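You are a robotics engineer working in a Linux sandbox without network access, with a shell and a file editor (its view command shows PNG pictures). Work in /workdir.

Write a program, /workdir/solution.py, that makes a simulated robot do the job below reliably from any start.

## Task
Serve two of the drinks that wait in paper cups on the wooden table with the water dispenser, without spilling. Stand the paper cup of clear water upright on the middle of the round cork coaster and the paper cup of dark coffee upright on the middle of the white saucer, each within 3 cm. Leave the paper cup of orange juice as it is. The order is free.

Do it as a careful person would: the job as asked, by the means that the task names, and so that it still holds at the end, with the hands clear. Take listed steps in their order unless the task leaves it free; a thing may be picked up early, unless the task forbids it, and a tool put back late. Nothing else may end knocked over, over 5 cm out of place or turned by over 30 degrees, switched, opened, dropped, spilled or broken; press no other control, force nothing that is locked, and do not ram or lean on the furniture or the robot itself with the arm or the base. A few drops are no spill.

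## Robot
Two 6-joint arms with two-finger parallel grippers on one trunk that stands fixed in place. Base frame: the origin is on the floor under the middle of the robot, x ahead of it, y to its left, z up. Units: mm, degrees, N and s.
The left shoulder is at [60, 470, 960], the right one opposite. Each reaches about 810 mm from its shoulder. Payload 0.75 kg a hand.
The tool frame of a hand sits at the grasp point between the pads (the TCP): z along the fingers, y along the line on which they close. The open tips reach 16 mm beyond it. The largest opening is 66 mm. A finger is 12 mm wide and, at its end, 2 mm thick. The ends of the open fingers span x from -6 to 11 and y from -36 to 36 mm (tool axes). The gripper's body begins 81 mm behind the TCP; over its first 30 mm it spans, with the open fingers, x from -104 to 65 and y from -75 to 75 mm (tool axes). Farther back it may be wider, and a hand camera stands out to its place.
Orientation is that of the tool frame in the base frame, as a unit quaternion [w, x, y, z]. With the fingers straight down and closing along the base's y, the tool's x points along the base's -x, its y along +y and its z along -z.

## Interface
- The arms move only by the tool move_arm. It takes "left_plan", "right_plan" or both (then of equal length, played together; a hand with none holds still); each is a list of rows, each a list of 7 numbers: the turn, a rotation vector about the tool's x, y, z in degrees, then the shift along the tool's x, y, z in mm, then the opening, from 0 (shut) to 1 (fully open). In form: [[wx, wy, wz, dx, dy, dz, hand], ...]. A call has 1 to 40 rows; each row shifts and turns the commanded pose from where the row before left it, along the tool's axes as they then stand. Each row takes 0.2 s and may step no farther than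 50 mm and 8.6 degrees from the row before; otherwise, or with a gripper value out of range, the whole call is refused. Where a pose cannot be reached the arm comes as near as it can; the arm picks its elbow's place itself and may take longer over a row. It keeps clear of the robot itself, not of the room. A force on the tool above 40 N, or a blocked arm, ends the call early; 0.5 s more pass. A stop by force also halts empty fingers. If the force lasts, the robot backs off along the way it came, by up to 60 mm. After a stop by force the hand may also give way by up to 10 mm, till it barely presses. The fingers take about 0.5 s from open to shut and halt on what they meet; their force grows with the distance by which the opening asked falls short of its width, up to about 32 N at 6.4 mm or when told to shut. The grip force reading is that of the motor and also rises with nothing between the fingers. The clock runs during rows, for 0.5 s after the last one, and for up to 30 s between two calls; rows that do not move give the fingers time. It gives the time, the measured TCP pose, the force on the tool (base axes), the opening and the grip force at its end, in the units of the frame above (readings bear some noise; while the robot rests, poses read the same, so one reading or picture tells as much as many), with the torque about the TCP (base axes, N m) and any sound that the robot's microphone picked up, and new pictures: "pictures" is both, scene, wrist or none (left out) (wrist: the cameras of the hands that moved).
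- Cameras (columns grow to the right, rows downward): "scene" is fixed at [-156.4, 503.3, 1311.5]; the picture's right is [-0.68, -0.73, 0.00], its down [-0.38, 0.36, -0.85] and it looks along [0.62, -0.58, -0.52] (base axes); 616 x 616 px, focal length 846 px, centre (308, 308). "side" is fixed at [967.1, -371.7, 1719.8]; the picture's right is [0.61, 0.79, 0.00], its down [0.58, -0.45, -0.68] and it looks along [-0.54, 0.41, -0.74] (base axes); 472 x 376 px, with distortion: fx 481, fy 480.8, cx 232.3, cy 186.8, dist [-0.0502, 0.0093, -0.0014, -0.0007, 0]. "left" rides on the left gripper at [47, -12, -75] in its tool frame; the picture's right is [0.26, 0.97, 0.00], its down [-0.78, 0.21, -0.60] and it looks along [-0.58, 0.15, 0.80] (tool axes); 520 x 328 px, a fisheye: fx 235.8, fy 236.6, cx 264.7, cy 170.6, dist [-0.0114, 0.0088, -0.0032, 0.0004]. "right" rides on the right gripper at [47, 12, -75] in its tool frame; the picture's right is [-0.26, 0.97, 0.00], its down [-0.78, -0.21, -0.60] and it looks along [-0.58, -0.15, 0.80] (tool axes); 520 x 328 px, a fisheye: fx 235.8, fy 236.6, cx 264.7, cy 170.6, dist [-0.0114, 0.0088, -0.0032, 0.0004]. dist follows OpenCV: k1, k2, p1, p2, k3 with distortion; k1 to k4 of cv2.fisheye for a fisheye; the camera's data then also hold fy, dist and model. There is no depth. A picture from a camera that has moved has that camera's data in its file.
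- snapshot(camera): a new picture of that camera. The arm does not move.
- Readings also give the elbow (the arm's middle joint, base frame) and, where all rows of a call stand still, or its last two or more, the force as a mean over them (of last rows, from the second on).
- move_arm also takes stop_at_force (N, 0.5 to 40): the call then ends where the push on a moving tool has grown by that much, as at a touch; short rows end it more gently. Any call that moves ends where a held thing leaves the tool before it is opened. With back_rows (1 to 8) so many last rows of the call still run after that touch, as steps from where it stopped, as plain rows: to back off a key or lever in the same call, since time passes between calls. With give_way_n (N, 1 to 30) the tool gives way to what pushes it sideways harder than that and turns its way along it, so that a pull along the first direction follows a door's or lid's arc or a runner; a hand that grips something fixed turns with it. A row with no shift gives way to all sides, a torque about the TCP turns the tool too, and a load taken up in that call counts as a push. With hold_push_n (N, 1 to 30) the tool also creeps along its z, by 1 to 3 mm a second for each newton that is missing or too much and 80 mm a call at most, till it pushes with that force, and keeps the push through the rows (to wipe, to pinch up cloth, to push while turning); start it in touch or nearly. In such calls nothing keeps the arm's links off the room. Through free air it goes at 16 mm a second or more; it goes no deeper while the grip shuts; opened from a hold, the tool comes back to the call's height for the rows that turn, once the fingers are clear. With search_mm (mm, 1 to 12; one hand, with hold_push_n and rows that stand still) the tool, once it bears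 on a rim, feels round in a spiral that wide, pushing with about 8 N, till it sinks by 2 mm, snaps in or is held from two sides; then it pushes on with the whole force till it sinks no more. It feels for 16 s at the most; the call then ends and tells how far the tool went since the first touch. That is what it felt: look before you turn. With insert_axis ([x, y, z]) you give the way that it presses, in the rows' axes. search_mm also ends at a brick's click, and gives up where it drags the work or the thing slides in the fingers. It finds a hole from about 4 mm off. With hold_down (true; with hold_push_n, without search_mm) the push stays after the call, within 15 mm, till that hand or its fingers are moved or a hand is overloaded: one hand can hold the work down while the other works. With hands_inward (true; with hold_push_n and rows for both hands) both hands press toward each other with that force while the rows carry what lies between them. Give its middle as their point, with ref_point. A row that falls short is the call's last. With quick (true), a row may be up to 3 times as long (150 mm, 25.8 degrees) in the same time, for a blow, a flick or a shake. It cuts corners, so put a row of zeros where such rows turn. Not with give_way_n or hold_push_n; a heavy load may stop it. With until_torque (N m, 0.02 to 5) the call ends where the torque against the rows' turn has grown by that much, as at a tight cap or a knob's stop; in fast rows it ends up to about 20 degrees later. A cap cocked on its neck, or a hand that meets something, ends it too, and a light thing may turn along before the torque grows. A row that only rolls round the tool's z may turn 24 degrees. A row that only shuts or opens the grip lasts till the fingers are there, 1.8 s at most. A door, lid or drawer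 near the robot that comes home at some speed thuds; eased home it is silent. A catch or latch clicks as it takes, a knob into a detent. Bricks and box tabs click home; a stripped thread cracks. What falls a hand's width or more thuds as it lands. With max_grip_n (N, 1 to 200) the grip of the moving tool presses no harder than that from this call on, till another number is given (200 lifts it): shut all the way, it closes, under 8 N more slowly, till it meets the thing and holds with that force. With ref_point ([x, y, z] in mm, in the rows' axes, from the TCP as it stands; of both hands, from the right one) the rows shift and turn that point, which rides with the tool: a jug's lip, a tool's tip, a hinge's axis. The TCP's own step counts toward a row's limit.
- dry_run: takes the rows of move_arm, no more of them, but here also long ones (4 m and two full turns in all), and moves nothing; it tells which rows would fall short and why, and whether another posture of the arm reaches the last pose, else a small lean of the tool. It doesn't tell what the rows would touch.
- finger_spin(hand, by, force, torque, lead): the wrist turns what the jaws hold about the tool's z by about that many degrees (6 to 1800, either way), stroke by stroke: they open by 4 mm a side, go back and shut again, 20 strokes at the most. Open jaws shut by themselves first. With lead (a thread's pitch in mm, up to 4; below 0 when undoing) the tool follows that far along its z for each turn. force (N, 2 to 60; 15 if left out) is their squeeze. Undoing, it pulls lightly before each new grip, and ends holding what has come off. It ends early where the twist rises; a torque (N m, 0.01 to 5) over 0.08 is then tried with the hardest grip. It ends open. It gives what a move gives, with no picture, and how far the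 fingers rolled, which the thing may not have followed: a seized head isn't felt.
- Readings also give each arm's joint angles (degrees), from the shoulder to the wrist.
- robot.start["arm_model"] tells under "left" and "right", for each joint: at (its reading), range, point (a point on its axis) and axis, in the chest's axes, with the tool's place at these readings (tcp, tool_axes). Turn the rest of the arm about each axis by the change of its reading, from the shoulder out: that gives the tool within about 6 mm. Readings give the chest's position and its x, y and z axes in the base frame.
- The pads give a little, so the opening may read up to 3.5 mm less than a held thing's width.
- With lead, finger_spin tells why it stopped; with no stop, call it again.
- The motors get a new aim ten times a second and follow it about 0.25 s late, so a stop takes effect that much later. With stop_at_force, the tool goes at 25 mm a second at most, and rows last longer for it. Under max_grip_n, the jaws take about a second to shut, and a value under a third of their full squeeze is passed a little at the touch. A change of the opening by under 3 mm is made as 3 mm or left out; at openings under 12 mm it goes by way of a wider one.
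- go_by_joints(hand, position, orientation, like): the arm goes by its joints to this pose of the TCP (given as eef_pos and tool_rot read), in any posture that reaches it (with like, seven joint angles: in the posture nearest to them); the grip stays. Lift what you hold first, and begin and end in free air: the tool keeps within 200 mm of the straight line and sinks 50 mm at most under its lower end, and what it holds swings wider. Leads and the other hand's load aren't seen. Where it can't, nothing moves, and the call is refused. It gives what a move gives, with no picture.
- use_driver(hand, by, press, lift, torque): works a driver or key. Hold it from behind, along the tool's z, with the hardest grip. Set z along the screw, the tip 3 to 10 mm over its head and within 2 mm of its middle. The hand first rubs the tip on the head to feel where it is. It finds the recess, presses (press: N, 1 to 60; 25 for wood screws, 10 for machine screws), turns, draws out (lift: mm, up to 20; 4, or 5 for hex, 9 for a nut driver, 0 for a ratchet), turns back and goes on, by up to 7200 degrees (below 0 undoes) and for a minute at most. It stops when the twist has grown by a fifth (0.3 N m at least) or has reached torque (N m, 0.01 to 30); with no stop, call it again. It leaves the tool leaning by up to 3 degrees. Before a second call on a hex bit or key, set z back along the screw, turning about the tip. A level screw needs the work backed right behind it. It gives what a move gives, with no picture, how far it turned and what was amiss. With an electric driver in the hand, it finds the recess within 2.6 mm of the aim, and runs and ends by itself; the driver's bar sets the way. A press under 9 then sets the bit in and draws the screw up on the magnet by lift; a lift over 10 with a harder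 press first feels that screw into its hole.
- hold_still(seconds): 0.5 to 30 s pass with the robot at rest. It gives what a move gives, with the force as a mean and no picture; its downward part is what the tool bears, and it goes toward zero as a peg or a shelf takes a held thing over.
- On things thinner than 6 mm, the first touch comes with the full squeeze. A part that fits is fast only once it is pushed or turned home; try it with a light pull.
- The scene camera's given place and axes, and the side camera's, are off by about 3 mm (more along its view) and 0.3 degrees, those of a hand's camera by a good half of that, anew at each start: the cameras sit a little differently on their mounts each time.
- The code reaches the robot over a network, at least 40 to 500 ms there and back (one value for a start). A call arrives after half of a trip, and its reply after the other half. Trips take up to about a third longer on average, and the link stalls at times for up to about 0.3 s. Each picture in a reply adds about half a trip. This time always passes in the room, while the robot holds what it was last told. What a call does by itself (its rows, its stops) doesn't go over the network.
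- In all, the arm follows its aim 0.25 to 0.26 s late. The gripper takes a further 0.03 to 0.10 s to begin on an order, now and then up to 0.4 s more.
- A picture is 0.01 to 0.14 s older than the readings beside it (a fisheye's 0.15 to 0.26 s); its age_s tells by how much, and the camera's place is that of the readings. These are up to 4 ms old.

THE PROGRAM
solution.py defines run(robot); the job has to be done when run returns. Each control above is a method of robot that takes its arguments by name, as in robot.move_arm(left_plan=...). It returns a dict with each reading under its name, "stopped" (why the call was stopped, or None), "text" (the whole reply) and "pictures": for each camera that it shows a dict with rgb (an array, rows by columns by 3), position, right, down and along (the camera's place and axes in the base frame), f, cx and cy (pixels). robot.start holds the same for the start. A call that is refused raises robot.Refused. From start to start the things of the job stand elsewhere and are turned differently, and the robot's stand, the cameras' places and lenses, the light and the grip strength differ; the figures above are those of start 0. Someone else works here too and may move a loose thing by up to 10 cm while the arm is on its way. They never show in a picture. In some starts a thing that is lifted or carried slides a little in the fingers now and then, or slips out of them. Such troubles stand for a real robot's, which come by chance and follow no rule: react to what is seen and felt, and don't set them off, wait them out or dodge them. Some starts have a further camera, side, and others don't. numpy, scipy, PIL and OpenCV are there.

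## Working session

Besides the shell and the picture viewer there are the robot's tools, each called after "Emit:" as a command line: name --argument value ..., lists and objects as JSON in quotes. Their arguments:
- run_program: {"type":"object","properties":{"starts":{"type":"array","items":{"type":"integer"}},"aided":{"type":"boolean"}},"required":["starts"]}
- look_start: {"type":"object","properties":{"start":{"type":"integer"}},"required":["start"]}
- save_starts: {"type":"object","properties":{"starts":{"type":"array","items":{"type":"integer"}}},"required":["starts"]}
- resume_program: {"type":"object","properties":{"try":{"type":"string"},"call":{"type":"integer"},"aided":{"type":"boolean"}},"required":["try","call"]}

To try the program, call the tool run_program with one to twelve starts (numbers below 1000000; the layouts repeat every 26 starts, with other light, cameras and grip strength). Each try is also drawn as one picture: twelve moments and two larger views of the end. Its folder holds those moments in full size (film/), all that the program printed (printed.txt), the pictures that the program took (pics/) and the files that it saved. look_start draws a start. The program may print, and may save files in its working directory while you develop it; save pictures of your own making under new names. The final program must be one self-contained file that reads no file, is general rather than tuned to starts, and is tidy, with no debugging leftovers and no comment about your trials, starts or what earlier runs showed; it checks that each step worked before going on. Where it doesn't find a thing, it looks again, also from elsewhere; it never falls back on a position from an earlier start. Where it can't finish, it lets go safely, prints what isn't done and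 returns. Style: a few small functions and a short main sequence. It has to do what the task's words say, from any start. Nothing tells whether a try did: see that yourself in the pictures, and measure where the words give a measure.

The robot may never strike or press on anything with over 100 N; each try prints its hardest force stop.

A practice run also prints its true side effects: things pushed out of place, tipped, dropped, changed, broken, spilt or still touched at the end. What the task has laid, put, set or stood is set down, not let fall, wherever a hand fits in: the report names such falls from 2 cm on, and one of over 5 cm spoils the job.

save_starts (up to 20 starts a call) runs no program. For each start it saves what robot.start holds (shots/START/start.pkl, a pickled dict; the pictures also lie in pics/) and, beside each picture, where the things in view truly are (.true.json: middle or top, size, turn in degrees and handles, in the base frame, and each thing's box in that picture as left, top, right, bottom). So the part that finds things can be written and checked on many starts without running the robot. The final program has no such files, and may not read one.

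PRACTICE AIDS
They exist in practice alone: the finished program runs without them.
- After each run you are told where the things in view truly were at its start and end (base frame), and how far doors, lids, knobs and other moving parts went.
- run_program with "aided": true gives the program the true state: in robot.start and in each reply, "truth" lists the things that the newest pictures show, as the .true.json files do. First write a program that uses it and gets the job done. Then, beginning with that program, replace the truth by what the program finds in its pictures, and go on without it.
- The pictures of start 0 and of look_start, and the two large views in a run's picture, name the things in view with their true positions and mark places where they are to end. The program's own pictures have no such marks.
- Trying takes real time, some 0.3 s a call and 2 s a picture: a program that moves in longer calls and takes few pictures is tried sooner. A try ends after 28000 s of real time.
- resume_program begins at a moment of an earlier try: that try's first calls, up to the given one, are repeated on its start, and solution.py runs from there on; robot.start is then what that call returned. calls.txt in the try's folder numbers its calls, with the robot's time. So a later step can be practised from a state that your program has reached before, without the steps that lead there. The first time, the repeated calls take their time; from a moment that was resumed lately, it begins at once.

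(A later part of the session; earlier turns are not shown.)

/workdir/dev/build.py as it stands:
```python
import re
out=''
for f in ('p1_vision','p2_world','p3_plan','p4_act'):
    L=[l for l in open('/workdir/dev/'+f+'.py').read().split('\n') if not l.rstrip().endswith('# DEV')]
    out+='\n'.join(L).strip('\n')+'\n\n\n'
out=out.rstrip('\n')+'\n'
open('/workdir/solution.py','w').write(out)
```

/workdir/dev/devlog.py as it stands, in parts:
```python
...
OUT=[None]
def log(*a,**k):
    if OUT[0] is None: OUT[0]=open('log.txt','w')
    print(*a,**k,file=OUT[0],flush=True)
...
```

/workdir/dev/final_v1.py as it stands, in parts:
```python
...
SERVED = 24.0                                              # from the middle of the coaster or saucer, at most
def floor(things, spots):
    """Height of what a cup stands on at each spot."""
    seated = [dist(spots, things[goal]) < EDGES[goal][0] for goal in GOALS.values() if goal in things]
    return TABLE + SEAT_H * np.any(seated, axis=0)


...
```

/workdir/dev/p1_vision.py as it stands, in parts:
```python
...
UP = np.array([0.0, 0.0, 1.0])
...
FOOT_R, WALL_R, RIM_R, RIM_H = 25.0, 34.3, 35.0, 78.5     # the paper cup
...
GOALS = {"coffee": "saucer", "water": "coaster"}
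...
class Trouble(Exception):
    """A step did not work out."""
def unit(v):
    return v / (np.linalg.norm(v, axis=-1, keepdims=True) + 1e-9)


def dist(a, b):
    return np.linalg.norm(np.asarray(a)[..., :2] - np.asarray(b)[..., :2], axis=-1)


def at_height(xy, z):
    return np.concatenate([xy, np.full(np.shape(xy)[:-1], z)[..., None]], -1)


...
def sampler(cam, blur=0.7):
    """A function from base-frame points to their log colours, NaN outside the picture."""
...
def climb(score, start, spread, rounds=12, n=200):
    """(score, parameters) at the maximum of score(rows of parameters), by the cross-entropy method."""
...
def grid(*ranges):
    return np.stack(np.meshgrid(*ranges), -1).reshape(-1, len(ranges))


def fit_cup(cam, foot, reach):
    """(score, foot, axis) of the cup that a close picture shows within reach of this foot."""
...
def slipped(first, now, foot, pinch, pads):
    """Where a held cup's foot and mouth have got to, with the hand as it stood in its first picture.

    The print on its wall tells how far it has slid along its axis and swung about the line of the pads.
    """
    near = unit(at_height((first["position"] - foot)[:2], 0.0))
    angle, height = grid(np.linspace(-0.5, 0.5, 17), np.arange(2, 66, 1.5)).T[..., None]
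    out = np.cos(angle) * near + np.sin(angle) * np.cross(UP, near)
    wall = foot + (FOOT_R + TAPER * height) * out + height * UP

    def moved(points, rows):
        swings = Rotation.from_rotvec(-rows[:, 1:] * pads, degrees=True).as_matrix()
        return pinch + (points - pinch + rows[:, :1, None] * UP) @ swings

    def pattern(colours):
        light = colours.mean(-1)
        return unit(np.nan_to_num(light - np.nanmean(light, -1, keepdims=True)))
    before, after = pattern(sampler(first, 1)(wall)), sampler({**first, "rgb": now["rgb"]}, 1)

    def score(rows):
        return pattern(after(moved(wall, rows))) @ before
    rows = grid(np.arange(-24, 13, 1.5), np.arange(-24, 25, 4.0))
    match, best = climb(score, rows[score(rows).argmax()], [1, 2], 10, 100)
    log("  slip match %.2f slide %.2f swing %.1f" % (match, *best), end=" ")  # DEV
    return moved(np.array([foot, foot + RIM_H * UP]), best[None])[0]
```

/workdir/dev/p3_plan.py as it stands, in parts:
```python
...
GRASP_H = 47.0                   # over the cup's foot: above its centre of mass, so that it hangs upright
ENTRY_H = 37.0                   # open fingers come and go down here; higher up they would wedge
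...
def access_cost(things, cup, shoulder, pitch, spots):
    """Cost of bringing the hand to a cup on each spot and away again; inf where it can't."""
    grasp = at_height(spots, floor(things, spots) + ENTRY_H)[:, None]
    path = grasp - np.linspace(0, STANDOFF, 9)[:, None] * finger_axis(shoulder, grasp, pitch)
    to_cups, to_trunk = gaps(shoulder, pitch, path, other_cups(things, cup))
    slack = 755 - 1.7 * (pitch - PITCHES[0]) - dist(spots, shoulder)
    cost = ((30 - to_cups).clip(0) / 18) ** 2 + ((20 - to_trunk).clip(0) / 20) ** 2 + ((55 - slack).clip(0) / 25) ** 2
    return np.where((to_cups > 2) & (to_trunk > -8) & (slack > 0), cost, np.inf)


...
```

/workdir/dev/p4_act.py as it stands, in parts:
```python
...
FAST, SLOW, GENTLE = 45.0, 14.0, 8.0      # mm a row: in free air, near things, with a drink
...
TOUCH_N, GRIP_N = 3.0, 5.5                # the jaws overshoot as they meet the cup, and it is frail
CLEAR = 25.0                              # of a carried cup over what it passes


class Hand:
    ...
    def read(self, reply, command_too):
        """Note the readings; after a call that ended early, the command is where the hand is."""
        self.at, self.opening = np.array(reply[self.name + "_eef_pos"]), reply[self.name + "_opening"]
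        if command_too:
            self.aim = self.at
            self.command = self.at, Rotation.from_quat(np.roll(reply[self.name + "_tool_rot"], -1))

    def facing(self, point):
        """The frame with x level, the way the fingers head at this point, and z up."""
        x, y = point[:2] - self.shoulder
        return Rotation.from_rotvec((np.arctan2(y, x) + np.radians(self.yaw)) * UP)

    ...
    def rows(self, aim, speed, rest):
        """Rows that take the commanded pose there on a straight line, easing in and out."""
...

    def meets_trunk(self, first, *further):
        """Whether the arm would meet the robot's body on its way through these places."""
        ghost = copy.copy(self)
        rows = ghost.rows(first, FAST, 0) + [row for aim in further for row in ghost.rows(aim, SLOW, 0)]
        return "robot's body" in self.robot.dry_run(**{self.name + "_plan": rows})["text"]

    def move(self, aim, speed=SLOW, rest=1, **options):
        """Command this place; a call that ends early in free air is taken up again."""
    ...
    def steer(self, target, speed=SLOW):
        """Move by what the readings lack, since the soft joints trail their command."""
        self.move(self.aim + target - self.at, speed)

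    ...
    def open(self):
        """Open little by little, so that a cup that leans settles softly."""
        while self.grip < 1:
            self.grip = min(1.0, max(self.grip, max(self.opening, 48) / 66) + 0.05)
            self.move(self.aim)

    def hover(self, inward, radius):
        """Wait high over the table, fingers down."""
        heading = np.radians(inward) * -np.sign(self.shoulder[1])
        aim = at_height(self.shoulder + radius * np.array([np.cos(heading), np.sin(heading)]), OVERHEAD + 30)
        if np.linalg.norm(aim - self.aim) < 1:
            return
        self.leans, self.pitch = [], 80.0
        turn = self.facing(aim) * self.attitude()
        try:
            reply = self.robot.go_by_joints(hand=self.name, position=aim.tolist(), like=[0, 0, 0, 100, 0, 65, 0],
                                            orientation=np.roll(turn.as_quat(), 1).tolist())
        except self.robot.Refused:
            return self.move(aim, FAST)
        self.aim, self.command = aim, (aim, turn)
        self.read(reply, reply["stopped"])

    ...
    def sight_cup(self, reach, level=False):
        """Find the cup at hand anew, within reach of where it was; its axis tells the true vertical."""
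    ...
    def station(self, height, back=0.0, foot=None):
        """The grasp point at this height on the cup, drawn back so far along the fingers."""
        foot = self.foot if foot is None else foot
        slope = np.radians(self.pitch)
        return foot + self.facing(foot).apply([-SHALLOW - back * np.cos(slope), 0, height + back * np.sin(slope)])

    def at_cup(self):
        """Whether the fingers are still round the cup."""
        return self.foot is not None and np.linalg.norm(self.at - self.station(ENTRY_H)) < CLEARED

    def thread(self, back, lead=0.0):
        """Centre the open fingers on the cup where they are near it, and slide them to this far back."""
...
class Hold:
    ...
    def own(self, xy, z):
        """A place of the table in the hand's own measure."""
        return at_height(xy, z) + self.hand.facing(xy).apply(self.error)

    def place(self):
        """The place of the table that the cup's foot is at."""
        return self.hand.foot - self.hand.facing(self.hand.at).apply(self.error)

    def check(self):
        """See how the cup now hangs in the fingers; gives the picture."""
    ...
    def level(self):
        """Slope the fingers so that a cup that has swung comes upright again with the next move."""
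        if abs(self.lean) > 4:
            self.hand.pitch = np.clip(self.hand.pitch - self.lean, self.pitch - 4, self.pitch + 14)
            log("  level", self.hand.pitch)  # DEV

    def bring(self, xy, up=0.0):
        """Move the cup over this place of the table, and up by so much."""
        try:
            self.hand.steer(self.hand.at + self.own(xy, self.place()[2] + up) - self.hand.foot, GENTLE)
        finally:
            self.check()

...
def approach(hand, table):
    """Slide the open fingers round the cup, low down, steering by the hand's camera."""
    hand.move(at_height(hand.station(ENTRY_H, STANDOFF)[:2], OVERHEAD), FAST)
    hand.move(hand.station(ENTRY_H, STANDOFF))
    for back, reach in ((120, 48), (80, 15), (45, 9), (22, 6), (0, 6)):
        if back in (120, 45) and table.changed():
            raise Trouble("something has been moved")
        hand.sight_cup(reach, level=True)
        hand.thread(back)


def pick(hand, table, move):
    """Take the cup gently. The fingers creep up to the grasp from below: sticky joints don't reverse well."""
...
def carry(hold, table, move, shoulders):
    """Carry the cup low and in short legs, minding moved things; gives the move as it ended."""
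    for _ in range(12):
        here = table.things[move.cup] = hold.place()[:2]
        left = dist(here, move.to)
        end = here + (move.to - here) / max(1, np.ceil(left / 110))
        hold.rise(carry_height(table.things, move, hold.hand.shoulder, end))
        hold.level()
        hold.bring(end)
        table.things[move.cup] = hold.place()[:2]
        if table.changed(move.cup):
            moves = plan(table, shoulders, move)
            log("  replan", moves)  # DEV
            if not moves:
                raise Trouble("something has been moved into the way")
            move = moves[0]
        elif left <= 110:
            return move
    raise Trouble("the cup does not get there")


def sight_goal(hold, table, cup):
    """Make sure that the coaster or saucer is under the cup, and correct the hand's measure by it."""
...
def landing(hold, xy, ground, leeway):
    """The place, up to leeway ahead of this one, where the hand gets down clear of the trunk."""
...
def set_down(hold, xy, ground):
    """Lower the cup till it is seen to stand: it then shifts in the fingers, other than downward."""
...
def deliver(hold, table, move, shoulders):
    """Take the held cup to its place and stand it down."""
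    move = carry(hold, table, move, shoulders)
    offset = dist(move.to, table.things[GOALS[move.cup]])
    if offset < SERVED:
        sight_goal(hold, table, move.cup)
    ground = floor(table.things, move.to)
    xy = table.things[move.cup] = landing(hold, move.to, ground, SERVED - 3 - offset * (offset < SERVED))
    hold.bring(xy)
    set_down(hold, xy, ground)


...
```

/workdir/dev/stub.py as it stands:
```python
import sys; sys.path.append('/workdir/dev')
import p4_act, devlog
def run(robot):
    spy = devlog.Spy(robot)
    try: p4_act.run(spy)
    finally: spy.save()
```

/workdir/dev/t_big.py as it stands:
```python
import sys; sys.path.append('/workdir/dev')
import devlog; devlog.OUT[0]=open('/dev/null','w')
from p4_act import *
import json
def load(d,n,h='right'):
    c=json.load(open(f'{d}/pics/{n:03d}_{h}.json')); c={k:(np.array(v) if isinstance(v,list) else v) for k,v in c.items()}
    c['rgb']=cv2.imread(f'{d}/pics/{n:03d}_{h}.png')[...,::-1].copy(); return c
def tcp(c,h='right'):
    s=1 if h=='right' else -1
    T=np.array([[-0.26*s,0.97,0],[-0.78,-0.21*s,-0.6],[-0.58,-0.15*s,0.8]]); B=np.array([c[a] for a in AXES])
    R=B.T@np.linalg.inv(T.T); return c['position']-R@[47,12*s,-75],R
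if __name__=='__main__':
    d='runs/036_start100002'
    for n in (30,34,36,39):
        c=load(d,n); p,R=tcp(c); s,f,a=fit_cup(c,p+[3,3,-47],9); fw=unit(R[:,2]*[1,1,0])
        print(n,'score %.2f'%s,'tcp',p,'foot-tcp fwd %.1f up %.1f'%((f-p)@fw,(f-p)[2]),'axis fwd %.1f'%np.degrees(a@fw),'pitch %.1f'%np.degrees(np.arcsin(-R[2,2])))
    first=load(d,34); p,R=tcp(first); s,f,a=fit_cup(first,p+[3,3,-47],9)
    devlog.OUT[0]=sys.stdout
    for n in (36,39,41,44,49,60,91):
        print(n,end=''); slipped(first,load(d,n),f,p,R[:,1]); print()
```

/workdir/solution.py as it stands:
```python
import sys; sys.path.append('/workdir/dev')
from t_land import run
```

```bash
cd /workdir; cat > dev/t_big4.py <<'E'
from t_big import *
d='runs/036_start100002'
first=load(d,34); p,R=tcp(first); pads=unit(R[:,1]*[1,1,0]); fw=unit(R[:,2]*[1,1,0])
c30=load(d,30); p30,_=tcp(c30); s,f,a=fit_cup(c30,p30+[3,3,-47],9)
f=f-((f-p)@pads)*pads
near=unit(at_height((first["position"]-f)[:2],0.0))
angle,height=grid(np.linspace(-0.5,0.5,17),np.arange(2,66,1.5)).T[...,None]
wall=f+(FOOT_R+TAPER*height)*(np.cos(angle)*near+np.sin(angle)*np.cross(UP,near))+height*UP
def moved(points,rows):
    S=Rotation.from_rotvec(-rows[:,1:2]*np.cross(UP,fw),degrees=True).as_matrix()
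    return p+(points-p+rows[:,:1,None]*UP)@S
def pattern(c):
    l=c.mean(-1); return unit(np.nan_to_num(l-np.nanmean(l,-1,keepdims=True)))
for k in (1,5,9,13):
  op=lambda c:{**first,'rgb':cv2.morphologyEx(c['rgb'],cv2.MORPH_OPEN,cv2.getStructuringElement(cv2.MORPH_ELLIPSE,(k,k)))}
  before=pattern(sampler(op(first),1)(wall)); o=[]
  for n in (36,39,41,44,49,52,57,60,72,91):
    after=sampler(op(load(d,n)),1)
    sc=lambda r:pattern(after(moved(wall,r)))@before
    G=grid(np.arange(-33,8,1.5),np.arange(-36,21,4.)); S=sc(G); s2,b2=climb(sc,G[S.argmax()],[1,2],10,100)
    far=np.abs(G[:,1]-b2[1])>14
    o.append('%d:%.2f(%.2f) %.0f/%.0f'%(n,s2,S[far].max(),*b2))
  print(k,' '.join(o))
E
python dev/t_big4.py
```

```text
1 36:0.99(0.71) 0/-1 39:0.96(0.59) -2/-7 41:0.57(0.39) -29/-30 44:0.42(0.33) 11/-40 49:0.72(0.52) -28/-29 52:0.76(0.52) -28/-29 57:0.80(0.51) -28/-29 60:0.76(0.47) -34/-29 72:0.79(0.43) -34/-29 91:0.73(0.53) -46/-31
5 36:0.99(0.72) 0/-0 39:0.97(0.60) -2/-7 41:0.63(0.44) -29/-30 44:0.50(0.35) -44/-37 49:0.78(0.54) -28/-29 52:0.81(0.54) -28/-29 57:0.82(0.53) -29/-29 60:0.76(0.50) -35/-30 72:0.76(0.45) -35/-30 91:0.71(0.54) -47/-32
9 36:0.99(0.74) 0/-0 39:0.97(0.62) -2/-8 41:0.73(0.53) -29/-30 44:0.60(0.42) -36/-34 49:0.80(0.55) -29/-30 52:0.81(0.55) -29/-30 57:0.81(0.56) -29/-30 60:0.75(0.56) -37/-31 72:0.75(0.52) -36/-30 91:0.71(0.54) -48/-32
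13 36:0.99(0.77) 0/-1 39:0.96(0.66) -2/-8 41:0.82(0.56) -30/-31 44:0.77(0.52) -33/-32 49:0.84(0.57) -29/-30 52:0.86(0.58) -30/-30 57:0.86(0.58) -30/-30 60:0.79(0.60) -38/-31 72:0.81(0.55) -37/-31 91:0.74(0.58) -48/-32
```

```bash
cd /workdir; mkdir -p dev/v1 && cp dev/p[1-4]_{vision,world,plan,act}.py dev/v1/ 2>/dev/null; python - <<'E'
def sub(f,a,b):
    s=open(f).read(); assert s.count(a)==1,(f,a,s.count(a)); open(f,'w').write(s.replace(a,b))
V='dev/p1_vision.py'; A='dev/p4_act.py'; P='dev/p3_plan.py'
sub(V,'''    before, after = pattern(sampler(first, 1)(wall)), sampler({**first, "rgb": now["rgb"]}, 1)

    def score(rows):
        return pattern(after(moved(wall, rows))) @ before
    rows = grid(np.arange(-24, 13, 1.5), np.arange(-24, 25, 4.0))
    match, best = climb(score, rows[score(rows).argmax()], [1, 2], 10, 100)
''','''
    def matcher(drop):
        """Scores rows of slide and swing, blind to bright spots under this many pixels wide."""
        images = (cv2.morphologyEx(cam["rgb"], cv2.MORPH_OPEN, np.ones((drop, drop))) for cam in (first, now))
        before, after = (sampler({**first, "rgb": image}, 1) for image in images)
        return lambda rows: pattern(after(moved(wall, rows))) @ pattern(before(wall))
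    rows = grid(np.arange(-33, 13, 1.5), np.arange(-36, 25, 4.0))
    _, best = climb(matcher(1), rows[matcher(11)(rows).argmax()], [1, 2], 10, 100)
    match = _  # DEV
''')
sub(A,'''    def meets_trunk(self, first, *further):
        """Whether the arm would meet the robot's body on its way through these places."""
        ghost = copy.copy(self)
        rows = ghost.rows(first, FAST, 0) + [row for aim in further for row in ghost.rows(aim, SLOW, 0)]
        return "robot's body" in self.robot.dry_run(**{self.name + "_plan": rows})["text"]

''','')
sub(A,'''        self.leans, self.pitch = [], 80.0
''','''        self.leans, self.pitch, self.yaw = [], 80.0, 0.0
''')
sub(A,'''    def at_cup(self):
''','''    def swing_clear(self, foot, first, *further):
        """Aim the fingers aside till the arm passes these stations clear of the trunk; gives whether it does."""
        for self.yaw in -np.sign(self.shoulder[1]) * np.arange(0, 41, 8):
            ghost = copy.copy(self)
            rows = ghost.rows(self.station(*first, foot), FAST, 0)
            rows += [row for station in further for row in ghost.rows(self.station(*station, foot), SLOW, 0)]
            if "robot's body" not in self.robot.dry_run(**{self.name + "_plan": rows})["text"]:
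                log("  yaw", self.yaw)  # DEV
                return True
        log("  yaw none")  # DEV
        return False

    def at_cup(self):
''')
E
grep -n 'def back_off' -A22 dev/p4_act.py; grep -n 'def landing' -A12 dev/p4_act.py; grep -n 'class Hold' -A62 dev/p4_act.py
```

```text
368:def back_off(hand):
369-    """Draw the open fingers off the cup, low down; where the trunk is in the way, swing round the cup first."""
370-    hand.steer(hand.station(ENTRY_H + 5), GENTLE)
371-    for hand.yaw in -np.sign(hand.shoulder[1]) * np.array([0, 8, 16, -8, -16, 24]):
372-        if not hand.meets_trunk(hand.station(ENTRY_H), hand.station(ENTRY_H - 8, 12), hand.station(ENTRY_H - 8, 80)):
373-            break
374-    log("  yaw", hand.yaw)  # DEV
375-    droop, lowest = DROOP * (dist(hand.at, hand.shoulder) / 580) ** 2, hand.aim[2]
376-    for back in (0, 14, 30, 55, 55, 60, 60):
377-        with contextlib.suppress(Trouble):
378-            hand.sight_cup(9)
379-        if not hand.at_cup():
380-            hand.yaw = 0.0
381-            return hand.thread(80)
382-        hand.thread(back, np.clip(droop + lowest - hand.aim[2], 0, droop) * (back == 14))
383-    raise Trouble(f"the {hand.name} hand can't get clear of the cup")
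384-
385-
386-def withdraw(hand, pitch):
387-    """Let go and take the hand away, back along its fingers and then up."""
388-    hand.open()
389-    hand.pitch = pitch
390-    if hand.at_cup():
312:def landing(hold, xy, ground, leeway):
313-    """The place, up to leeway ahead of this one, where the hand gets down clear of the trunk."""
314-    for nudge in np.arange(0, leeway + 1, 3):
315-        if not hold.hand.meets_trunk(hold.hand.station(GRASP_H - 2, 0, hold.own(xy + [nudge - 3, 0], ground))):
316-            log("  nudge", nudge)  # DEV
317-            return xy + [nudge, 0]
318-    raise Trouble("the hand can't get down there")
319-
320-
321-def set_down(hold, xy, ground):
322-    """Lower the cup till it is seen to stand: it then shifts in the fingers, other than downward."""
323-    hanging, gap = [hold.hang], hold.place()[2] - ground
324-    for _ in range(16):
165:class Hold:
166-    """A cup in a hand, watched for sliding and swinging."""
167-
168-    def __init__(self, hand, place):
169-        self.hand, self.pitch, self.first, self.pinch = hand, hand.pitch, hand.view(), hand.at
170-        self.first_foot, self.hang, self.lean = hand.foot, hand.foot, 0.0
171-        self.error = hand.facing(hand.at).inv().apply(hand.foot - place)
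172-        log("  error", self.error)  # DEV
173-
174-    def own(self, xy, z):
175-        """A place of the table in the hand's own measure."""
176-        return at_height(xy, z) + self.hand.facing(xy).apply(self.error)
177-
178-    def place(self):
179-        """The place of the table that the cup's foot is at."""
180-        return self.hand.foot - self.hand.facing(self.hand.at).apply(self.error)
181-
182-    def check(self):
183-        """See how the cup now hangs in the fingers; gives the picture."""
184-        hand = self.hand
185-        if hand.opening < 25:
186-            hand.foot = None
187-            raise Trouble("the cup slipped out of the fingers")
188-        cam = hand.view()
189-        ends = slipped(self.first, cam, self.first_foot, self.pinch, hand.facing(self.pinch).apply([0, 1, 0]))
190-        then, now = (np.array([view[axis] for axis in AXES]) for view in (self.first, cam))
191-        hand.foot, mouth = hand.at + (ends - self.pinch) @ then.T @ now
192-        self.hang, self.lean = ends[0], np.degrees(hand.facing(hand.at).inv().apply(mouth - hand.foot)[0] / RIM_H)
193-        log("lean %.1f" % self.lean, "open", hand.opening, "place", self.place())  # DEV
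194-        return cam
195-
196-    def level(self):
197-        """Slope the fingers so that a cup that has swung comes upright again with the next move."""
198-        if abs(self.lean) > 4:
199-            self.hand.pitch = np.clip(self.hand.pitch - self.lean, self.pitch - 4, self.pitch + 14)
200-            log("  level", self.hand.pitch)  # DEV
201-
202-    def bring(self, xy, up=0.0):
203-        """Move the cup over this place of the table, and up by so much."""
204-        try:
205-            self.hand.steer(self.hand.at + self.own(xy, self.place()[2] + up) - self.hand.foot, GENTLE)
206-        finally:
207-            self.check()
208-
209-    def rise(self, height):
210-        """Lift the cup till its foot is about this high over the table."""
211-        xy = self.place()[:2]
212-        for _ in range(6):
213-            lack = TABLE + height - self.place()[2]
214-            if lack < 3:
215-                return
216-            self.bring(xy, lack)
217-        raise Trouble("the cup does not rise")
218-
219-
220-# ---------------------------------------------------------------- the job
221-
222-def survey(table, hands):
223-    """Clear the view and find everything, from elsewhere if need be."""
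224-    for hand in hands.values():
225-        hand.hover(*PARK)
226-    wanted = {*GOALS, *GOALS.values()} if table.things else set(KINDS)
227-    wanted -= table.look(table.fixed)
```

```bash
cd /workdir; python - <<'E'
def sub(f,a,b):
    s=open(f).read(); assert s.count(a)==1,(f,a,s.count(a)); open(f,'w').write(s.replace(a,b))
V='dev/p1_vision.py'; A='dev/p4_act.py'; P='dev/p3_plan.py'
sub(A,'''        self.error = hand.facing(hand.at).inv().apply(hand.foot - place)
''','''        self.pads = hand.facing(hand.at).apply([0, 1, 0])
        self.error = hand.facing(hand.at).inv().apply(hand.foot - place)
''')
sub(A,'self.pinch, hand.facing(self.pinch).apply([0, 1, 0]))','self.pinch, self.pads)')
sub(A,'self.pitch - 4, self.pitch + 14)','self.pitch - 4, self.pitch + 26)')
sub(A,'''        """Move the cup over this place of the table, and up by so much."""
        try:
            self.hand.steer(self.hand.at + self.own(xy, self.place()[2] + up) - self.hand.foot, GENTLE)
        finally:
            self.check()
''','''        """Move the cup over this place of the table, and up by so much; if it has tipped far, right it at once."""
        try:
            self.hand.steer(self.hand.at + self.own(xy, self.place()[2] + up) - self.hand.foot, GENTLE)
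        finally:
            self.check()
        if self.lean < -BRIMMING:
            self.level()
            self.hand.move(self.hand.aim, FAST)
            self.check()

    def line_up(self, xy, ground):
        """Bring the cup over this place, the hand swung so that it can get down there clear of the trunk."""
        foot = self.own(xy, ground)
        clear = self.hand.swing_clear(foot - [5, 0, 0], (GRASP_H - 2, 0))
        self.error = self.hand.facing(xy).inv().apply(foot - at_height(xy, ground))
        if not clear:
            raise Trouble("the hand can't get down there")
        self.bring(xy)
''')
sub(A,'''CLEAR = 25.0                              # of a carried cup over what it passes
''','''CLEAR = 25.0                              # of a carried cup over what it passes
BRIMMING = 19.0                           # degrees of lean at which a drink nears the rim
''')
sub(A,'''        hand.sight_cup(reach, level=True)
        hand.thread(back)
''','''        hand.sight_cup(reach, level=True)
        if back == 120:
            hand.swing_clear(hand.foot, (ENTRY_H, back), (ENTRY_H - 8, 12), (ENTRY_H, 0))
        hand.thread(back)
''')
sub(A,'''        hold.bring(end)
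''','''        hold.line_up(end, floor(table.things, end))
''')
s=open(A).read(); i=s.index('def landing('); j=s.index('def set_down('); open(A,'w').write(s[:i]+s[j:])
sub(A,'''    offset = dist(move.to, table.things[GOALS[move.cup]])
    if offset < SERVED:
        sight_goal(hold, table, move.cup)
    ground = floor(table.things, move.to)
    xy = table.things[move.cup] = landing(hold, move.to, ground, SERVED - 3 - offset * (offset < SERVED))
    hold.bring(xy)
    set_down(hold, xy, ground)
''','''    if dist(move.to, table.things[GOALS[move.cup]]) < SERVED:
        sight_goal(hold, table, move.cup)
    table.things[move.cup], ground = move.to, floor(table.things, move.to)
    hold.line_up(move.to, ground)
    set_down(hold, move.to, ground)
''')
sub(A,'''    for hand.yaw in -np.sign(hand.shoulder[1]) * np.array([0, 8, 16, -8, -16, 24]):
        if not hand.meets_trunk(hand.station(ENTRY_H), hand.station(ENTRY_H - 8, 12), hand.station(ENTRY_H - 8, 80)):
            break
    log("  yaw", hand.yaw)  # DEV
''','''    hand.swing_clear(hand.foot, (ENTRY_H, 0), (ENTRY_H - 8, 12), (ENTRY_H - 8, 80))
''')
sub(P,'(to_trunk > -8)','(to_trunk > -20)')
sub(V,'''    _, best = climb(matcher(1), rows[matcher(11)(rows).argmax()], [1, 2], 10, 100)
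    match = _  # DEV
''','''    _, best = climb(matcher(1), rows[matcher(11)(rows).argmax()], [1, 2], 10, 100)
''')
sub(V,'% (match, *best)','% (_, *best)')
E
cat > dev/t_slip7.py <<'E'
"""Replay recorded holds through the old and the new tracker."""
import devlog; devlog.OUT[0]=open('/dev/null','w')
from p4_act import *
import pickle,sys,re,time,importlib.util
sp=importlib.util.spec_from_file_location('old','/workdir/dev/final_v1.py'); old=importlib.util.module_from_spec(sp); sp.loader.exec_module(old)
D=[];T=[0,0]
for d in sys.argv[1:]:
    C=pickle.load(open(d+'/log.pkl','rb')); L=open(d+'/log.txt').read(); hold=None
    rel=[np.array(list(map(float,m.split()))) for m in re.findall(r'grasp rel \[([^\]]*)\]',L)]
    for name,k,r in C[1:]:
        if name=='move_arm':
            h='left' if 'left_plan' in k else 'right'; g=k[h+'_plan'][-1][-1]; at=np.array(r[h+'_eef_pos'])
            if k.get('max_grip_n')==GRIP_N: hold='new'
            elif g>0 and hold: hold=None
        if name=='snapshot' and hold and k['camera']==h:
            cam=r['pictures'][h]; sh=np.array([60,470 if h=='left' else -470]); F=Rotation.from_rotvec(np.arctan2(*(at[:2]-sh)[::-1])*UP)
            if hold=='new': first,pinch,F0=cam,at,F; foot=at-F.apply(rel.pop(0))-3*UP; hold='on'; continue
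            a=first,cam,foot,pinch,F0.apply([0,1,0])
            t=time.process_time(); e0=old.slipped(*a); T[0]+=time.process_time()-t
            t=time.process_time(); e1=slipped(*a); T[1]+=time.process_time()-t
            D.append(np.abs(e0-e1).max())
            if D[-1]>0.7: print(d,len(D),(e0-[foot,foot+RIM_H*UP]).ravel(),(e1-[foot,foot+RIM_H*UP]).ravel())
print(len(D),np.percentile(D,[50,90,99,100]).round(2).tolist(),np.array(T)/len(D)*1000)
E
time python dev/t_slip7.py runs/032_* runs/033_* 2>&1 | tail -40
```

```text
725 [0.0, 0.0, 0.02, 0.04] [170.1 205.6]
real	6m22.853s
user	4m31.180s
sys	0m3.360s
```

```bash
cd /workdir; cp dev/stub.py solution.py
```

```text
(no output)
```

Emit:
run_program --starts '[100002,520006,266,292,318,344,404040,285]' --aided true

```text
start 100002: the program ran to its end; ended at 241 s after 178 calls; force stops 0; side effects: none; picture: runs/038_start100002/film.png
truly, at the start (base frame, mm): paper cup middle [475.0, 75.0, 790.0], turned -3.0 degrees; coaster top [376.0, 4.0, 756.0], turned 51.0 degrees; paper cup middle [398.0, 183.0, 790.0], turned 86.0 degrees; saucer top [267.0, 115.0, 756.0], turned -45.0 degrees; coaster middle [376.0, 4.0, 753.0], turned 51.0 degrees; saucer middle [267.0, 115.0, 760.0], turned -45.0 degrees; paper cup middle [521.0, 412.0, 790.0], turned -45.0 degrees; hot tap lever middle [763.0, -65.0, 913.0], turned to -0.0 degrees (shut 0.0, open 13.0)
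truly, at the end (base frame, mm): paper cup middle [372.0, 6.0, 796.0], turned 0.0 degrees; coaster top [376.0, 4.0, 756.0], turned 51.0 degrees; paper cup middle [272.0, 113.0, 796.0], turned 37.0 degrees; saucer top [267.0, 115.0, 756.0], turned -45.0 degrees; paper cup middle [521.0, 412.0, 790.0], turned -45.0 degrees; saucer middle [267.0, 115.0, 760.0], turned -45.0 degrees
truly, parts that move: hot tap lever turns from 0 (shut) to 13 (open) degrees: -0 at the start, -0 to -0 on the way, -0 at the end; cold tap lever turns from 0 (shut) to 13 (open) degrees: -0 at the start, -0 to -0 on the way, -0 at the end
The coffee is on the saucer.
The water is on the coaster.

start 520006: the program ran to its end; ended at 242 s after 197 calls; force stops 0; side effects: none; picture: runs/038_start520006/film.png
truly, at the start (base frame, mm): paper cup middle [475.0, 75.0, 790.0], turned -3.0 degrees; coaster top [376.0, 4.0, 756.0], turned 51.0 degrees; paper cup middle [398.0, 183.0, 790.0], turned 86.0 degrees; saucer top [267.0, 115.0, 756.0], turned -45.0 degrees; coaster middle [376.0, 4.0, 753.0], turned 51.0 degrees; paper cup middle [521.0, 412.0, 790.0], turned -45.0 degrees; saucer middle [267.0, 115.0, 760.0], turned -45.0 degrees; hot tap lever middle [763.0, -65.0, 913.0], turned to -0.0 degrees (shut 0.0, open 13.0)
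truly, at the end (base frame, mm): paper cup middle [376.0, 11.0, 796.0], turned 2.0 degrees; coaster top [376.0, 4.0, 756.0], turned 51.0 degrees; paper cup middle [267.0, 116.0, 796.0], turned 26.0 degrees; saucer top [267.0, 115.0, 756.0], turned -45.0 degrees; paper cup middle [521.0, 412.0, 790.0], turned -45.0 degrees; saucer middle [267.0, 115.0, 760.0], turned -45.0 degrees
truly, parts that move: hot tap lever turns from 0 (shut) to 13 (open) degrees: -0 at the start, -0 to -0 on the way, -0 at the end; cold tap lever turns from 0 (shut) to 13 (open) degrees: -0 at the start, -0 to -0 on the way, -0 at the end
The coffee is on the saucer.
The water is on the coaster.

start 266: the program ran to its end; ended at 253 s after 183 calls; force stops 0; side effects: none; picture: runs/038_start266/film.png
truly, at the start (base frame, mm): paper cup middle [475.0, 75.0, 790.0], turned -3.0 degrees; coaster top [376.0, 4.0, 756.0], turned 51.0 degrees; paper cup middle [398.0, 183.0, 790.0], turned 87.0 degrees; saucer top [267.0, 115.0, 756.0], turned -45.0 degrees; paper cup middle [521.0, 412.0, 790.0], turned -45.0 degrees; coaster middle [376.0, 4.0, 753.0], turned 51.0 degrees; saucer middle [267.0, 115.0, 760.0], turned -45.0 degrees
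truly, at the end (base frame, mm): paper cup middle [377.0, 4.0, 796.0], turned 1.0 degrees; coaster top [376.0, 5.0, 756.0], turned 51.0 degrees; paper cup middle [279.0, 107.0, 796.0], turned 37.0 degrees; saucer top [267.0, 115.0, 756.0], turned -45.0 degrees; paper cup middle [521.0, 412.0, 790.0], turned -45.0 degrees; saucer middle [267.0, 115.0, 760.0], turned -45.0 degrees
truly, parts that move: hot tap lever turns from 0 (shut) to 13 (open) degrees: -0 at the start, -0 to -0 on the way, -0 at the end; cold tap lever turns from 0 (shut) to 13 (open) degrees: -0 at the start, -0 to -0 on the way, -0 at the end
The coffee is on the saucer.
The water is on the coaster.

start 292: the program ran to its end; ended at 239 s after 188 calls; force stops 0; side effects: none; picture: runs/038_start292/film.png
truly, at the start (base frame, mm): paper cup middle [475.0, 75.0, 790.0], turned -3.0 degrees; coaster top [376.0, 4.0, 756.0], turned 51.0 degrees; paper cup middle [398.0, 183.0, 790.0], turned 87.0 degrees; saucer top [267.0, 115.0, 756.0], turned -45.0 degrees; coaster middle [376.0, 4.0, 753.0], turned 51.0 degrees; paper cup middle [521.0, 412.0, 790.0], turned -45.0 degrees; saucer middle [267.0, 115.0, 760.0], turned -45.0 degrees
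truly, at the end (base frame, mm): paper cup middle [379.0, 9.0, 796.0], turned 1.0 degrees; coaster top [376.0, 5.0, 756.0], turned 51.0 degrees; paper cup middle [277.0, 110.0, 796.0], turned 37.0 degrees; saucer top [267.0, 115.0, 756.0], turned -45.0 degrees; paper cup middle [521.0, 412.0, 790.0], turned -45.0 degrees; saucer middle [267.0, 115.0, 760.0], turned -45.0 degrees
truly, parts that move: hot tap lever turns from 0 (shut) to 13 (open) degrees: -0 at the start, -0 to -0 on the way, -0 at the end; cold tap lever turns from 0 (shut) to 13 (open) degrees: -0 at the start, -0 to -0 on the way, -0 at the end
The coffee is on the saucer.
The water is on the coaster.

start 318: the program ran to its end; ended at 247 s after 207 calls; force stops 0; side effects: none; picture: runs/038_start318/film.png
truly, at the start (base frame, mm): paper cup middle [475.0, 75.0, 790.0], turned -3.0 degrees; coaster top [376.0, 4.0, 756.0], turned 51.0 degrees; paper cup middle [398.0, 183.0, 790.0], turned 86.0 degrees; saucer top [267.0, 115.0, 756.0], turned -45.0 degrees; coaster middle [376.0, 4.0, 753.0], turned 51.0 degrees; saucer middle [267.0, 115.0, 760.0], turned -45.0 degrees; paper cup middle [521.0, 412.0, 790.0], turned -45.0 degrees; hot tap lever middle [763.0, -65.0, 913.0], turned to -0.0 degrees (shut 0.0, open 13.0)
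truly, at the end (base frame, mm): paper cup middle [378.0, 9.0, 796.0], turned 1.0 degrees; coaster top [376.0, 4.0, 756.0], turned 51.0 degrees; paper cup middle [257.0, 120.0, 796.0], turned 27.0 degrees; saucer top [266.0, 115.0, 756.0], turned -45.0 degrees; paper cup middle [521.0, 412.0, 790.0], turned -45.0 degrees; saucer middle [266.0, 115.0, 760.0], turned -45.0 degrees
truly, parts that move: hot tap lever turns from 0 (shut) to 13 (open) degrees: -0 at the start, -0 to -0 on the way, -0 at the end; cold tap lever turns from 0 (shut) to 13 (open) degrees: -0 at the start, -0 to -0 on the way, -0 at the end
The coffee is on the saucer.
The water is on the coaster.

start 344: the program ran to its end; ended at 276 s after 198 calls; force stops 0; side effects: none; picture: runs/038_start344/film.png
truly, at the start (base frame, mm): paper cup middle [475.0, 75.0, 790.0], turned -3.0 degrees; coaster top [376.0, 4.0, 756.0], turned 51.0 degrees; paper cup middle [398.0, 183.0, 790.0], turned 86.0 degrees; saucer top [267.0, 115.0, 756.0], turned -45.0 degrees; coaster middle [376.0, 4.0, 753.0], turned 51.0 degrees; paper cup middle [521.0, 412.0, 790.0], turned -45.0 degrees; saucer middle [267.0, 115.0, 760.0], turned -45.0 degrees
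truly, at the end (base frame, mm): paper cup middle [371.0, 12.0, 796.0], turned 0.0 degrees; coaster top [376.0, 5.0, 756.0], turned 51.0 degrees; paper cup middle [258.0, 116.0, 796.0], turned 28.0 degrees; saucer top [267.0, 115.0, 756.0], turned -45.0 degrees; paper cup middle [521.0, 412.0, 790.0], turned -45.0 degrees; saucer middle [267.0, 115.0, 760.0], turned -45.0 degrees
truly, parts that move: hot tap lever turns from 0 (shut) to 13 (open) degrees: -0 at the start, -0 to -0 on the way, -0 at the end; cold tap lever turns from 0 (shut) to 13 (open) degrees: -0 at the start, -0 to -0 on the way, -0 at the end
The coffee is on the saucer.
The water is on the coaster.

start 404040: the program ran to its end; ended at 210 s after 157 calls; force stops 0; side effects: none; picture: runs/038_start404040/film.png
truly, at the start (base frame, mm): paper cup middle [543.0, 78.0, 790.0], turned -113.0 degrees; coaster top [471.0, -14.0, 756.0], turned 127.0 degrees; paper cup middle [440.0, 212.0, 790.0], turned 52.0 degrees; saucer top [302.0, 151.0, 756.0], turned -45.0 degrees; paper cup middle [556.0, 448.0, 790.0], turned -45.0 degrees; coaster middle [471.0, -14.0, 753.0], turned 127.0 degrees; saucer middle [302.0, 151.0, 760.0], turned -45.0 degrees
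truly, at the end (base frame, mm): paper cup middle [476.0, -13.0, 796.0], turned -123.0 degrees; coaster top [471.0, -14.0, 756.0], turned 127.0 degrees; paper cup middle [301.0, 149.0, 796.0], turned 32.0 degrees; saucer top [302.0, 151.0, 756.0], turned -45.0 degrees; paper cup middle [556.0, 448.0, 790.0], turned -45.0 degrees; saucer middle [302.0, 151.0, 760.0], turned -45.0 degrees
truly, parts that move: hot tap lever turns from 0 (shut) to 13 (open) degrees: -0 at the start, -0 to -0 on the way, -0 at the end; cold tap lever turns from 0 (shut) to 13 (open) degrees: -0 at the start, -0 to -0 on the way, -0 at the end
The coffee is on the saucer.
The water is on the coaster.

start 285: the program ran to its end; ended at 192 s after 165 calls; force stops 0; side effects: none; picture: runs/038_start285/film.png
truly, at the start (base frame, mm): paper cup middle [600.0, -27.0, 790.0], turned 173.0 degrees; coaster top [491.0, -143.0, 756.0], turned -144.0 degrees; paper cup middle [452.0, 171.0, 790.0], turned -118.0 degrees; saucer top [303.0, 79.0, 756.0], turned -45.0 degrees; saucer middle [303.0, 79.0, 760.0], turned -45.0 degrees; coaster middle [491.0, -143.0, 753.0], turned -144.0 degrees; paper cup middle [557.0, 376.0, 790.0], turned -45.0 degrees
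truly, at the end (base frame, mm): paper cup middle [491.0, -141.0, 796.0], turned 167.0 degrees; coaster top [491.0, -143.0, 756.0], turned -144.0 degrees; paper cup middle [305.0, 77.0, 796.0], turned -138.0 degrees; saucer top [303.0, 79.0, 756.0], turned -45.0 degrees; paper cup middle [557.0, 376.0, 790.0], turned -45.0 degrees; coaster middle [491.0, -143.0, 753.0], turned -144.0 degrees; saucer middle [303.0, 79.0, 760.0], turned -45.0 degrees
truly, parts that move: hot tap lever turns from 0 (shut) to 13 (open) degrees: -0 at the start, -0 to -0 on the way, -0 at the end; cold tap lever turns from 0 (shut) to 13 (open) degrees: -0 at the start, -0 to -0 on the way, -0 at the end
The coffee is on the saucer.
The water is on the coaster.
```

```bash
cd /workdir; for r in runs/038_*; do echo $r $(grep -o 'yaw .*' $r/log.txt | tr '\n' ' '); done; python dev/t_exit.py runs/038_* | cut -c1-330; grep -n 'slip match\|grasp rel\|TRUE paper' runs/038_start100002/log.txt | head -24 | cut -c1-150
```

```text
runs/038_start100002 yaw 0.0 yaw 0.0 yaw 0.0 yaw 0.0 yaw 0.0 yaw -0.0 yaw -0.0 yaw -32.0 yaw -32.0 yaw -32.0
runs/038_start266 yaw 0.0 yaw 0.0 yaw 0.0 yaw 0.0 yaw 0.0 yaw -0.0 yaw -0.0 yaw -24.0 yaw -32.0 yaw -32.0
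runs/038_start285 yaw 0.0 yaw 0.0 yaw 0.0 yaw 0.0 yaw 0.0 yaw -0.0 yaw -0.0 yaw -0.0 yaw -0.0 yaw -0.0
runs/038_start292 yaw 0.0 yaw 0.0 yaw 0.0 yaw 0.0 yaw 0.0 yaw -0.0 yaw -0.0 yaw -24.0 yaw -32.0 yaw -32.0
runs/038_start318 yaw 0.0 yaw 0.0 yaw 0.0 yaw 0.0 yaw 0.0 yaw -0.0 yaw -0.0 yaw -32.0 yaw -40.0 yaw -40.0
runs/038_start344 yaw 0.0 yaw 0.0 yaw 0.0 yaw 0.0 yaw 0.0 yaw -0.0 yaw -0.0 yaw -32.0 yaw -40.0 yaw -40.0
runs/038_start404040 yaw -0.0 yaw -0.0 yaw -0.0 yaw -0.0 yaw -0.0 yaw -0.0 yaw -0.0 yaw -0.0 yaw -0.0 yaw -0.0
runs/038_start520006 yaw 0.0 yaw 0.0 yaw 0.0 yaw 0.0 yaw 0.0 yaw -0.0 yaw -0.0 yaw -32.0 yaw -40.0 yaw -40.0
== runs/038_start100002
 grasp [-4.3 1.5 46. ] slide -14 tilt max 18 lev [51] | down 23/5(20/-3) 14/4(11/-2) 9/4(5/-2) 7/2(4/-0) | out 1,-2,45 4,3,39 27,-4,41 28,0,55 58,1,72 | moved [372, 3, 797, 2] [372, 6, 796, 0]
 grasp [-4.3 -0.7 46.9] slide -0 tilt max 4 lev [] | down 12/3(8/-1) 9/3(5/-1) 7/2(3/-0) 6/1(2/1) | out 6,1,49 5,3,29 13,-3,47 25,-2,58 44,-7,78 | moved [272, 114, 796, 1] [272, 114, 796, 1]
== runs/038_start266
 grasp [-3.3 1.7 46.3] slide 0 tilt max 3 lev [] | down 18/3(16/-3) 13/3(12/-3) 7/2(5/-2) 6/1(5/0) | out 2,0,45 3,-1,37 27,-2,42 28,1,55 56,-0,72 | moved [377, 4, 796, 1] [377, 4, 796, 1]
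 grasp [-7. -0.9 46.9] slide 0 tilt max 4 lev [] | down 15/4(9/-2) 12/4(6/-2) 8/3(2/-1) 6/0(1/1) | out 9,-3,49 6,4,29 11,-2,47 25,-4,59 43,-5,79 | moved [278, 107, 796, 0] [278, 107, 796, 0]
== runs/038_start285
 grasp [-5.4 1.8 46.1] slide -1 tilt max 3 lev [] | down 17/3(16/-3) 13/3(12/-3) 7/3(6/-2) 6/0(6/-0) | out 12,2,45 4,0,36 13,0,38 28,-0,55 51,-1,68 | moved [491, -141, 796, 0] [491, -141, 796, 0]
 grasp [-3.2 0.6 44.6] slide -0 tilt max 2 lev [] | down 10/2(9/-1) 7/2(6/-2) 6/0(5/-0) 6/0(5/0) | out 3,-1,40 6,-0,37 19,0,42 28,1,57 47,2,75 | moved [305, 77, 796, 0] [305, 77, 796, 0]
== runs/038_start292
 grasp [-6.1 1. 45. ] slide 0 tilt max 3 lev [] | down 6/0(4/-2) 6/0(3/-2) 6/0(3/-2) 6/0(4/-3) | out 4,-1,38 13,-1,42 17,2,40 26,-2,56 60,-5,73 | moved [379, 9, 796, 0] [379, 9, 796, 0]
 grasp [-6.3 -1.6 46.8] slide -0 tilt max 4 lev [] | down 15/4(10/-2) 11/4(6/-1) 7/3(2/-1) 6/0(1/2) | out 1,1,42 5,-1,37 20,2,45 29,-3,68 38,-7,66 | moved [277, 110, 796, 0] [277, 110, 796, 0]
== runs/038_start318
 grasp [-4.1 0.4 46.3] slide 0 tilt max 3 lev [38] | down 6/1(5/1) 6/1(4/0) 6/0(4/-0) 6/0(4/-1) | out 4,-1,43 5,-1,36 25,-1,42 30,-0,54 58,-2,74 | moved [378, 10, 796, 0] [378, 10, 796, 0]
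 grasp [-5.3 -0.2 46.9] slide 0 tilt max 5 lev [48] | down 8/2(2/2) 7/2(1/2) 7/2(1/1) 7/2(2/0) | out 6,-5,38 6,1,37 19,1,57 22,-3,51 41,-9,76 | moved [261, 119, 797, 2] [257, 120, 796, 0]
== runs/038_start344
 grasp [-3.2 2.7 45.9] slide -9 tilt max 9 lev [42, 47] | down 6/0(5/1) 6/0(4/1) 6/0(4/1) 6/0(5/1) | out 6,-2,42 7,2,35 23,-1,44 29,-1,55 60,-2,73 | moved [371, 12, 796, 0] [371, 12, 796, 0]
 grasp [-5.5 0.1 47.1] slide 0 tilt max 5 lev [48] | down 13/2(7/1) 10/2(4/2) 7/2(1/1) 6/1(1/-0) | out 3,-7,42 6,0,40 17,-1,46 27,-3,61 39,-6,72 | moved [261, 114, 796, 1] [258, 116, 796, 0]
== runs/038_start404040
 grasp [-5.7 0. 46. ] slide -0 tilt max 2 lev [] | down 20/2(20/-2) 12/1(12/-2) 8/1(8/-1) 6/0(6/0) | out 2,-3,39 1,3,40 22,-2,51 28,-1,54 43,-0,70 | moved [300, 149, 796, 0] [300, 149, 796, 0]
 grasp [-4.6 0.5 46.3] slide 0 tilt max 2 lev [] | down 20/2(20/-2) 13/2(13/-2) 9/2(9/-2) 6/0(6/-0) | out 2,1,42 1,-0,42 19,-1,38 27,-1,58 47,-1,71 | moved [476, -13, 796, 0] [476, -13, 796, 0]
== runs/038_start520006
 grasp [-4.7 2.4 45.6] slide -0 tilt max 3 lev [39] | down 7/2(5/2) 7/2(5/2) 6/0(4/-0) 6/0(4/-1) | out 5,-0,42 6,-2,35 17,2,40 36,-4,60 46,-3,64 | moved [377, 10, 796, 0] [377, 10, 796, 0]
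 grasp [-6.9 -1.4 45.7] slide -13 tilt max 10 lev [50] | down 12/5(2/1) 10/5(1/1) 8/5(-1/1) 8/5(-0/1) | out 6,-4,40 6,3,37 20,-2,58 20,-0,46 41,-10,79 | moved [269, 118, 798, 5] [268, 116, 796, 0]
1:        TRUE paper cup [475.0, 75.0, 790.0] tilt 0 | paper cup [398.0, 183.0, 790.0] tilt 0 | coaster [376.0, 4.0, 753.0] tilt 0 | saucer [267.0, 11
32:  grasp rel [-4.3  1.5 46. ]
34:        TRUE paper cup [474.0, 77.0, 791.0] tilt 0
36:        TRUE paper cup [474.0, 77.0, 792.0] tilt 0
39:        TRUE paper cup [474.0, 76.0, 814.0] tilt 1
40:#32  slip match 0.98 slide 0.18 swing -0.6 lean 0.2 open 52.8 place [480.7  70.5 772.5]
42:        TRUE paper cup [475.0, 77.0, 821.0] tilt 1
43:#34        TRUE paper cup [476.0, 78.0, 822.0] tilt 1
44:  slip match 0.98 slide 0.27 swing -0.9 lean -0.1 open 52.8 place [481.9  72.3 779.9]
45:        TRUE paper cup [476.0, 78.0, 822.0] tilt 0
48:        TRUE paper cup [429.0, 46.0, 821.0] tilt 18
49:#37  slip match 0.93 slide -13.33 swing -17.0 lean -16.7 open 54.1 place [444.7  53.7 779.8]
50:  look scene:#38        TRUE paper cup [429.0, 45.0, 821.0] tilt 18
54:        TRUE paper cup [429.0, 45.0, 822.0] tilt 18
57:        TRUE paper cup [366.0, -12.0, 830.0] tilt 3
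58:#42  slip match 0.93 slide -13.43 swing -17.2 lean -1.3 open 54.2 place [371.1 -11.2 786.6]
60:  look side:#44        TRUE paper cup [366.0, -12.0, 831.0] tilt 3
62:#45  slip match 0.93 slide -13.39 swing -17.2 lean -1.3 open 54.2 place [371.  -11.2 786.7]
66:        TRUE paper cup [372.0, 4.0, 847.0] tilt 4
67:#48  slip match 0.92 slide -13.53 swing -17.6 lean -3.4 open 54.1 place [380.9   3.5 803.2]
69:        TRUE paper cup [371.0, 5.0, 826.0] tilt 5
70:#50  slip match 0.93 slide -13.40 swing -17.1 lean -3.2 open 54.1 place [380.6   4.  782.2]
72:        TRUE paper cup [369.0, 2.0, 813.0] tilt 5
73:#52  slip match 0.93 slide -13.34 swing -16.9 lean -2.9 open 54.1 place [378.4   1.  769.9]
```

```bash
cd /workdir && python dev/build.py && wc solution.py && python -m py_compile solution.py && awk 'length>120' solution.py | head; grep -n "log(\|DEV\|meets_trunk\|landing\|truth" solution.py; python -m pyflakes solution.py 2>&1 | head
```

```text
  835  5040 39942 solution.py
74:    image = np.log(cv2.GaussianBlur(cam["rgb"].astype(np.float32), (0, 0), blur) + 8)
python3.13: No module named pyflakes
```

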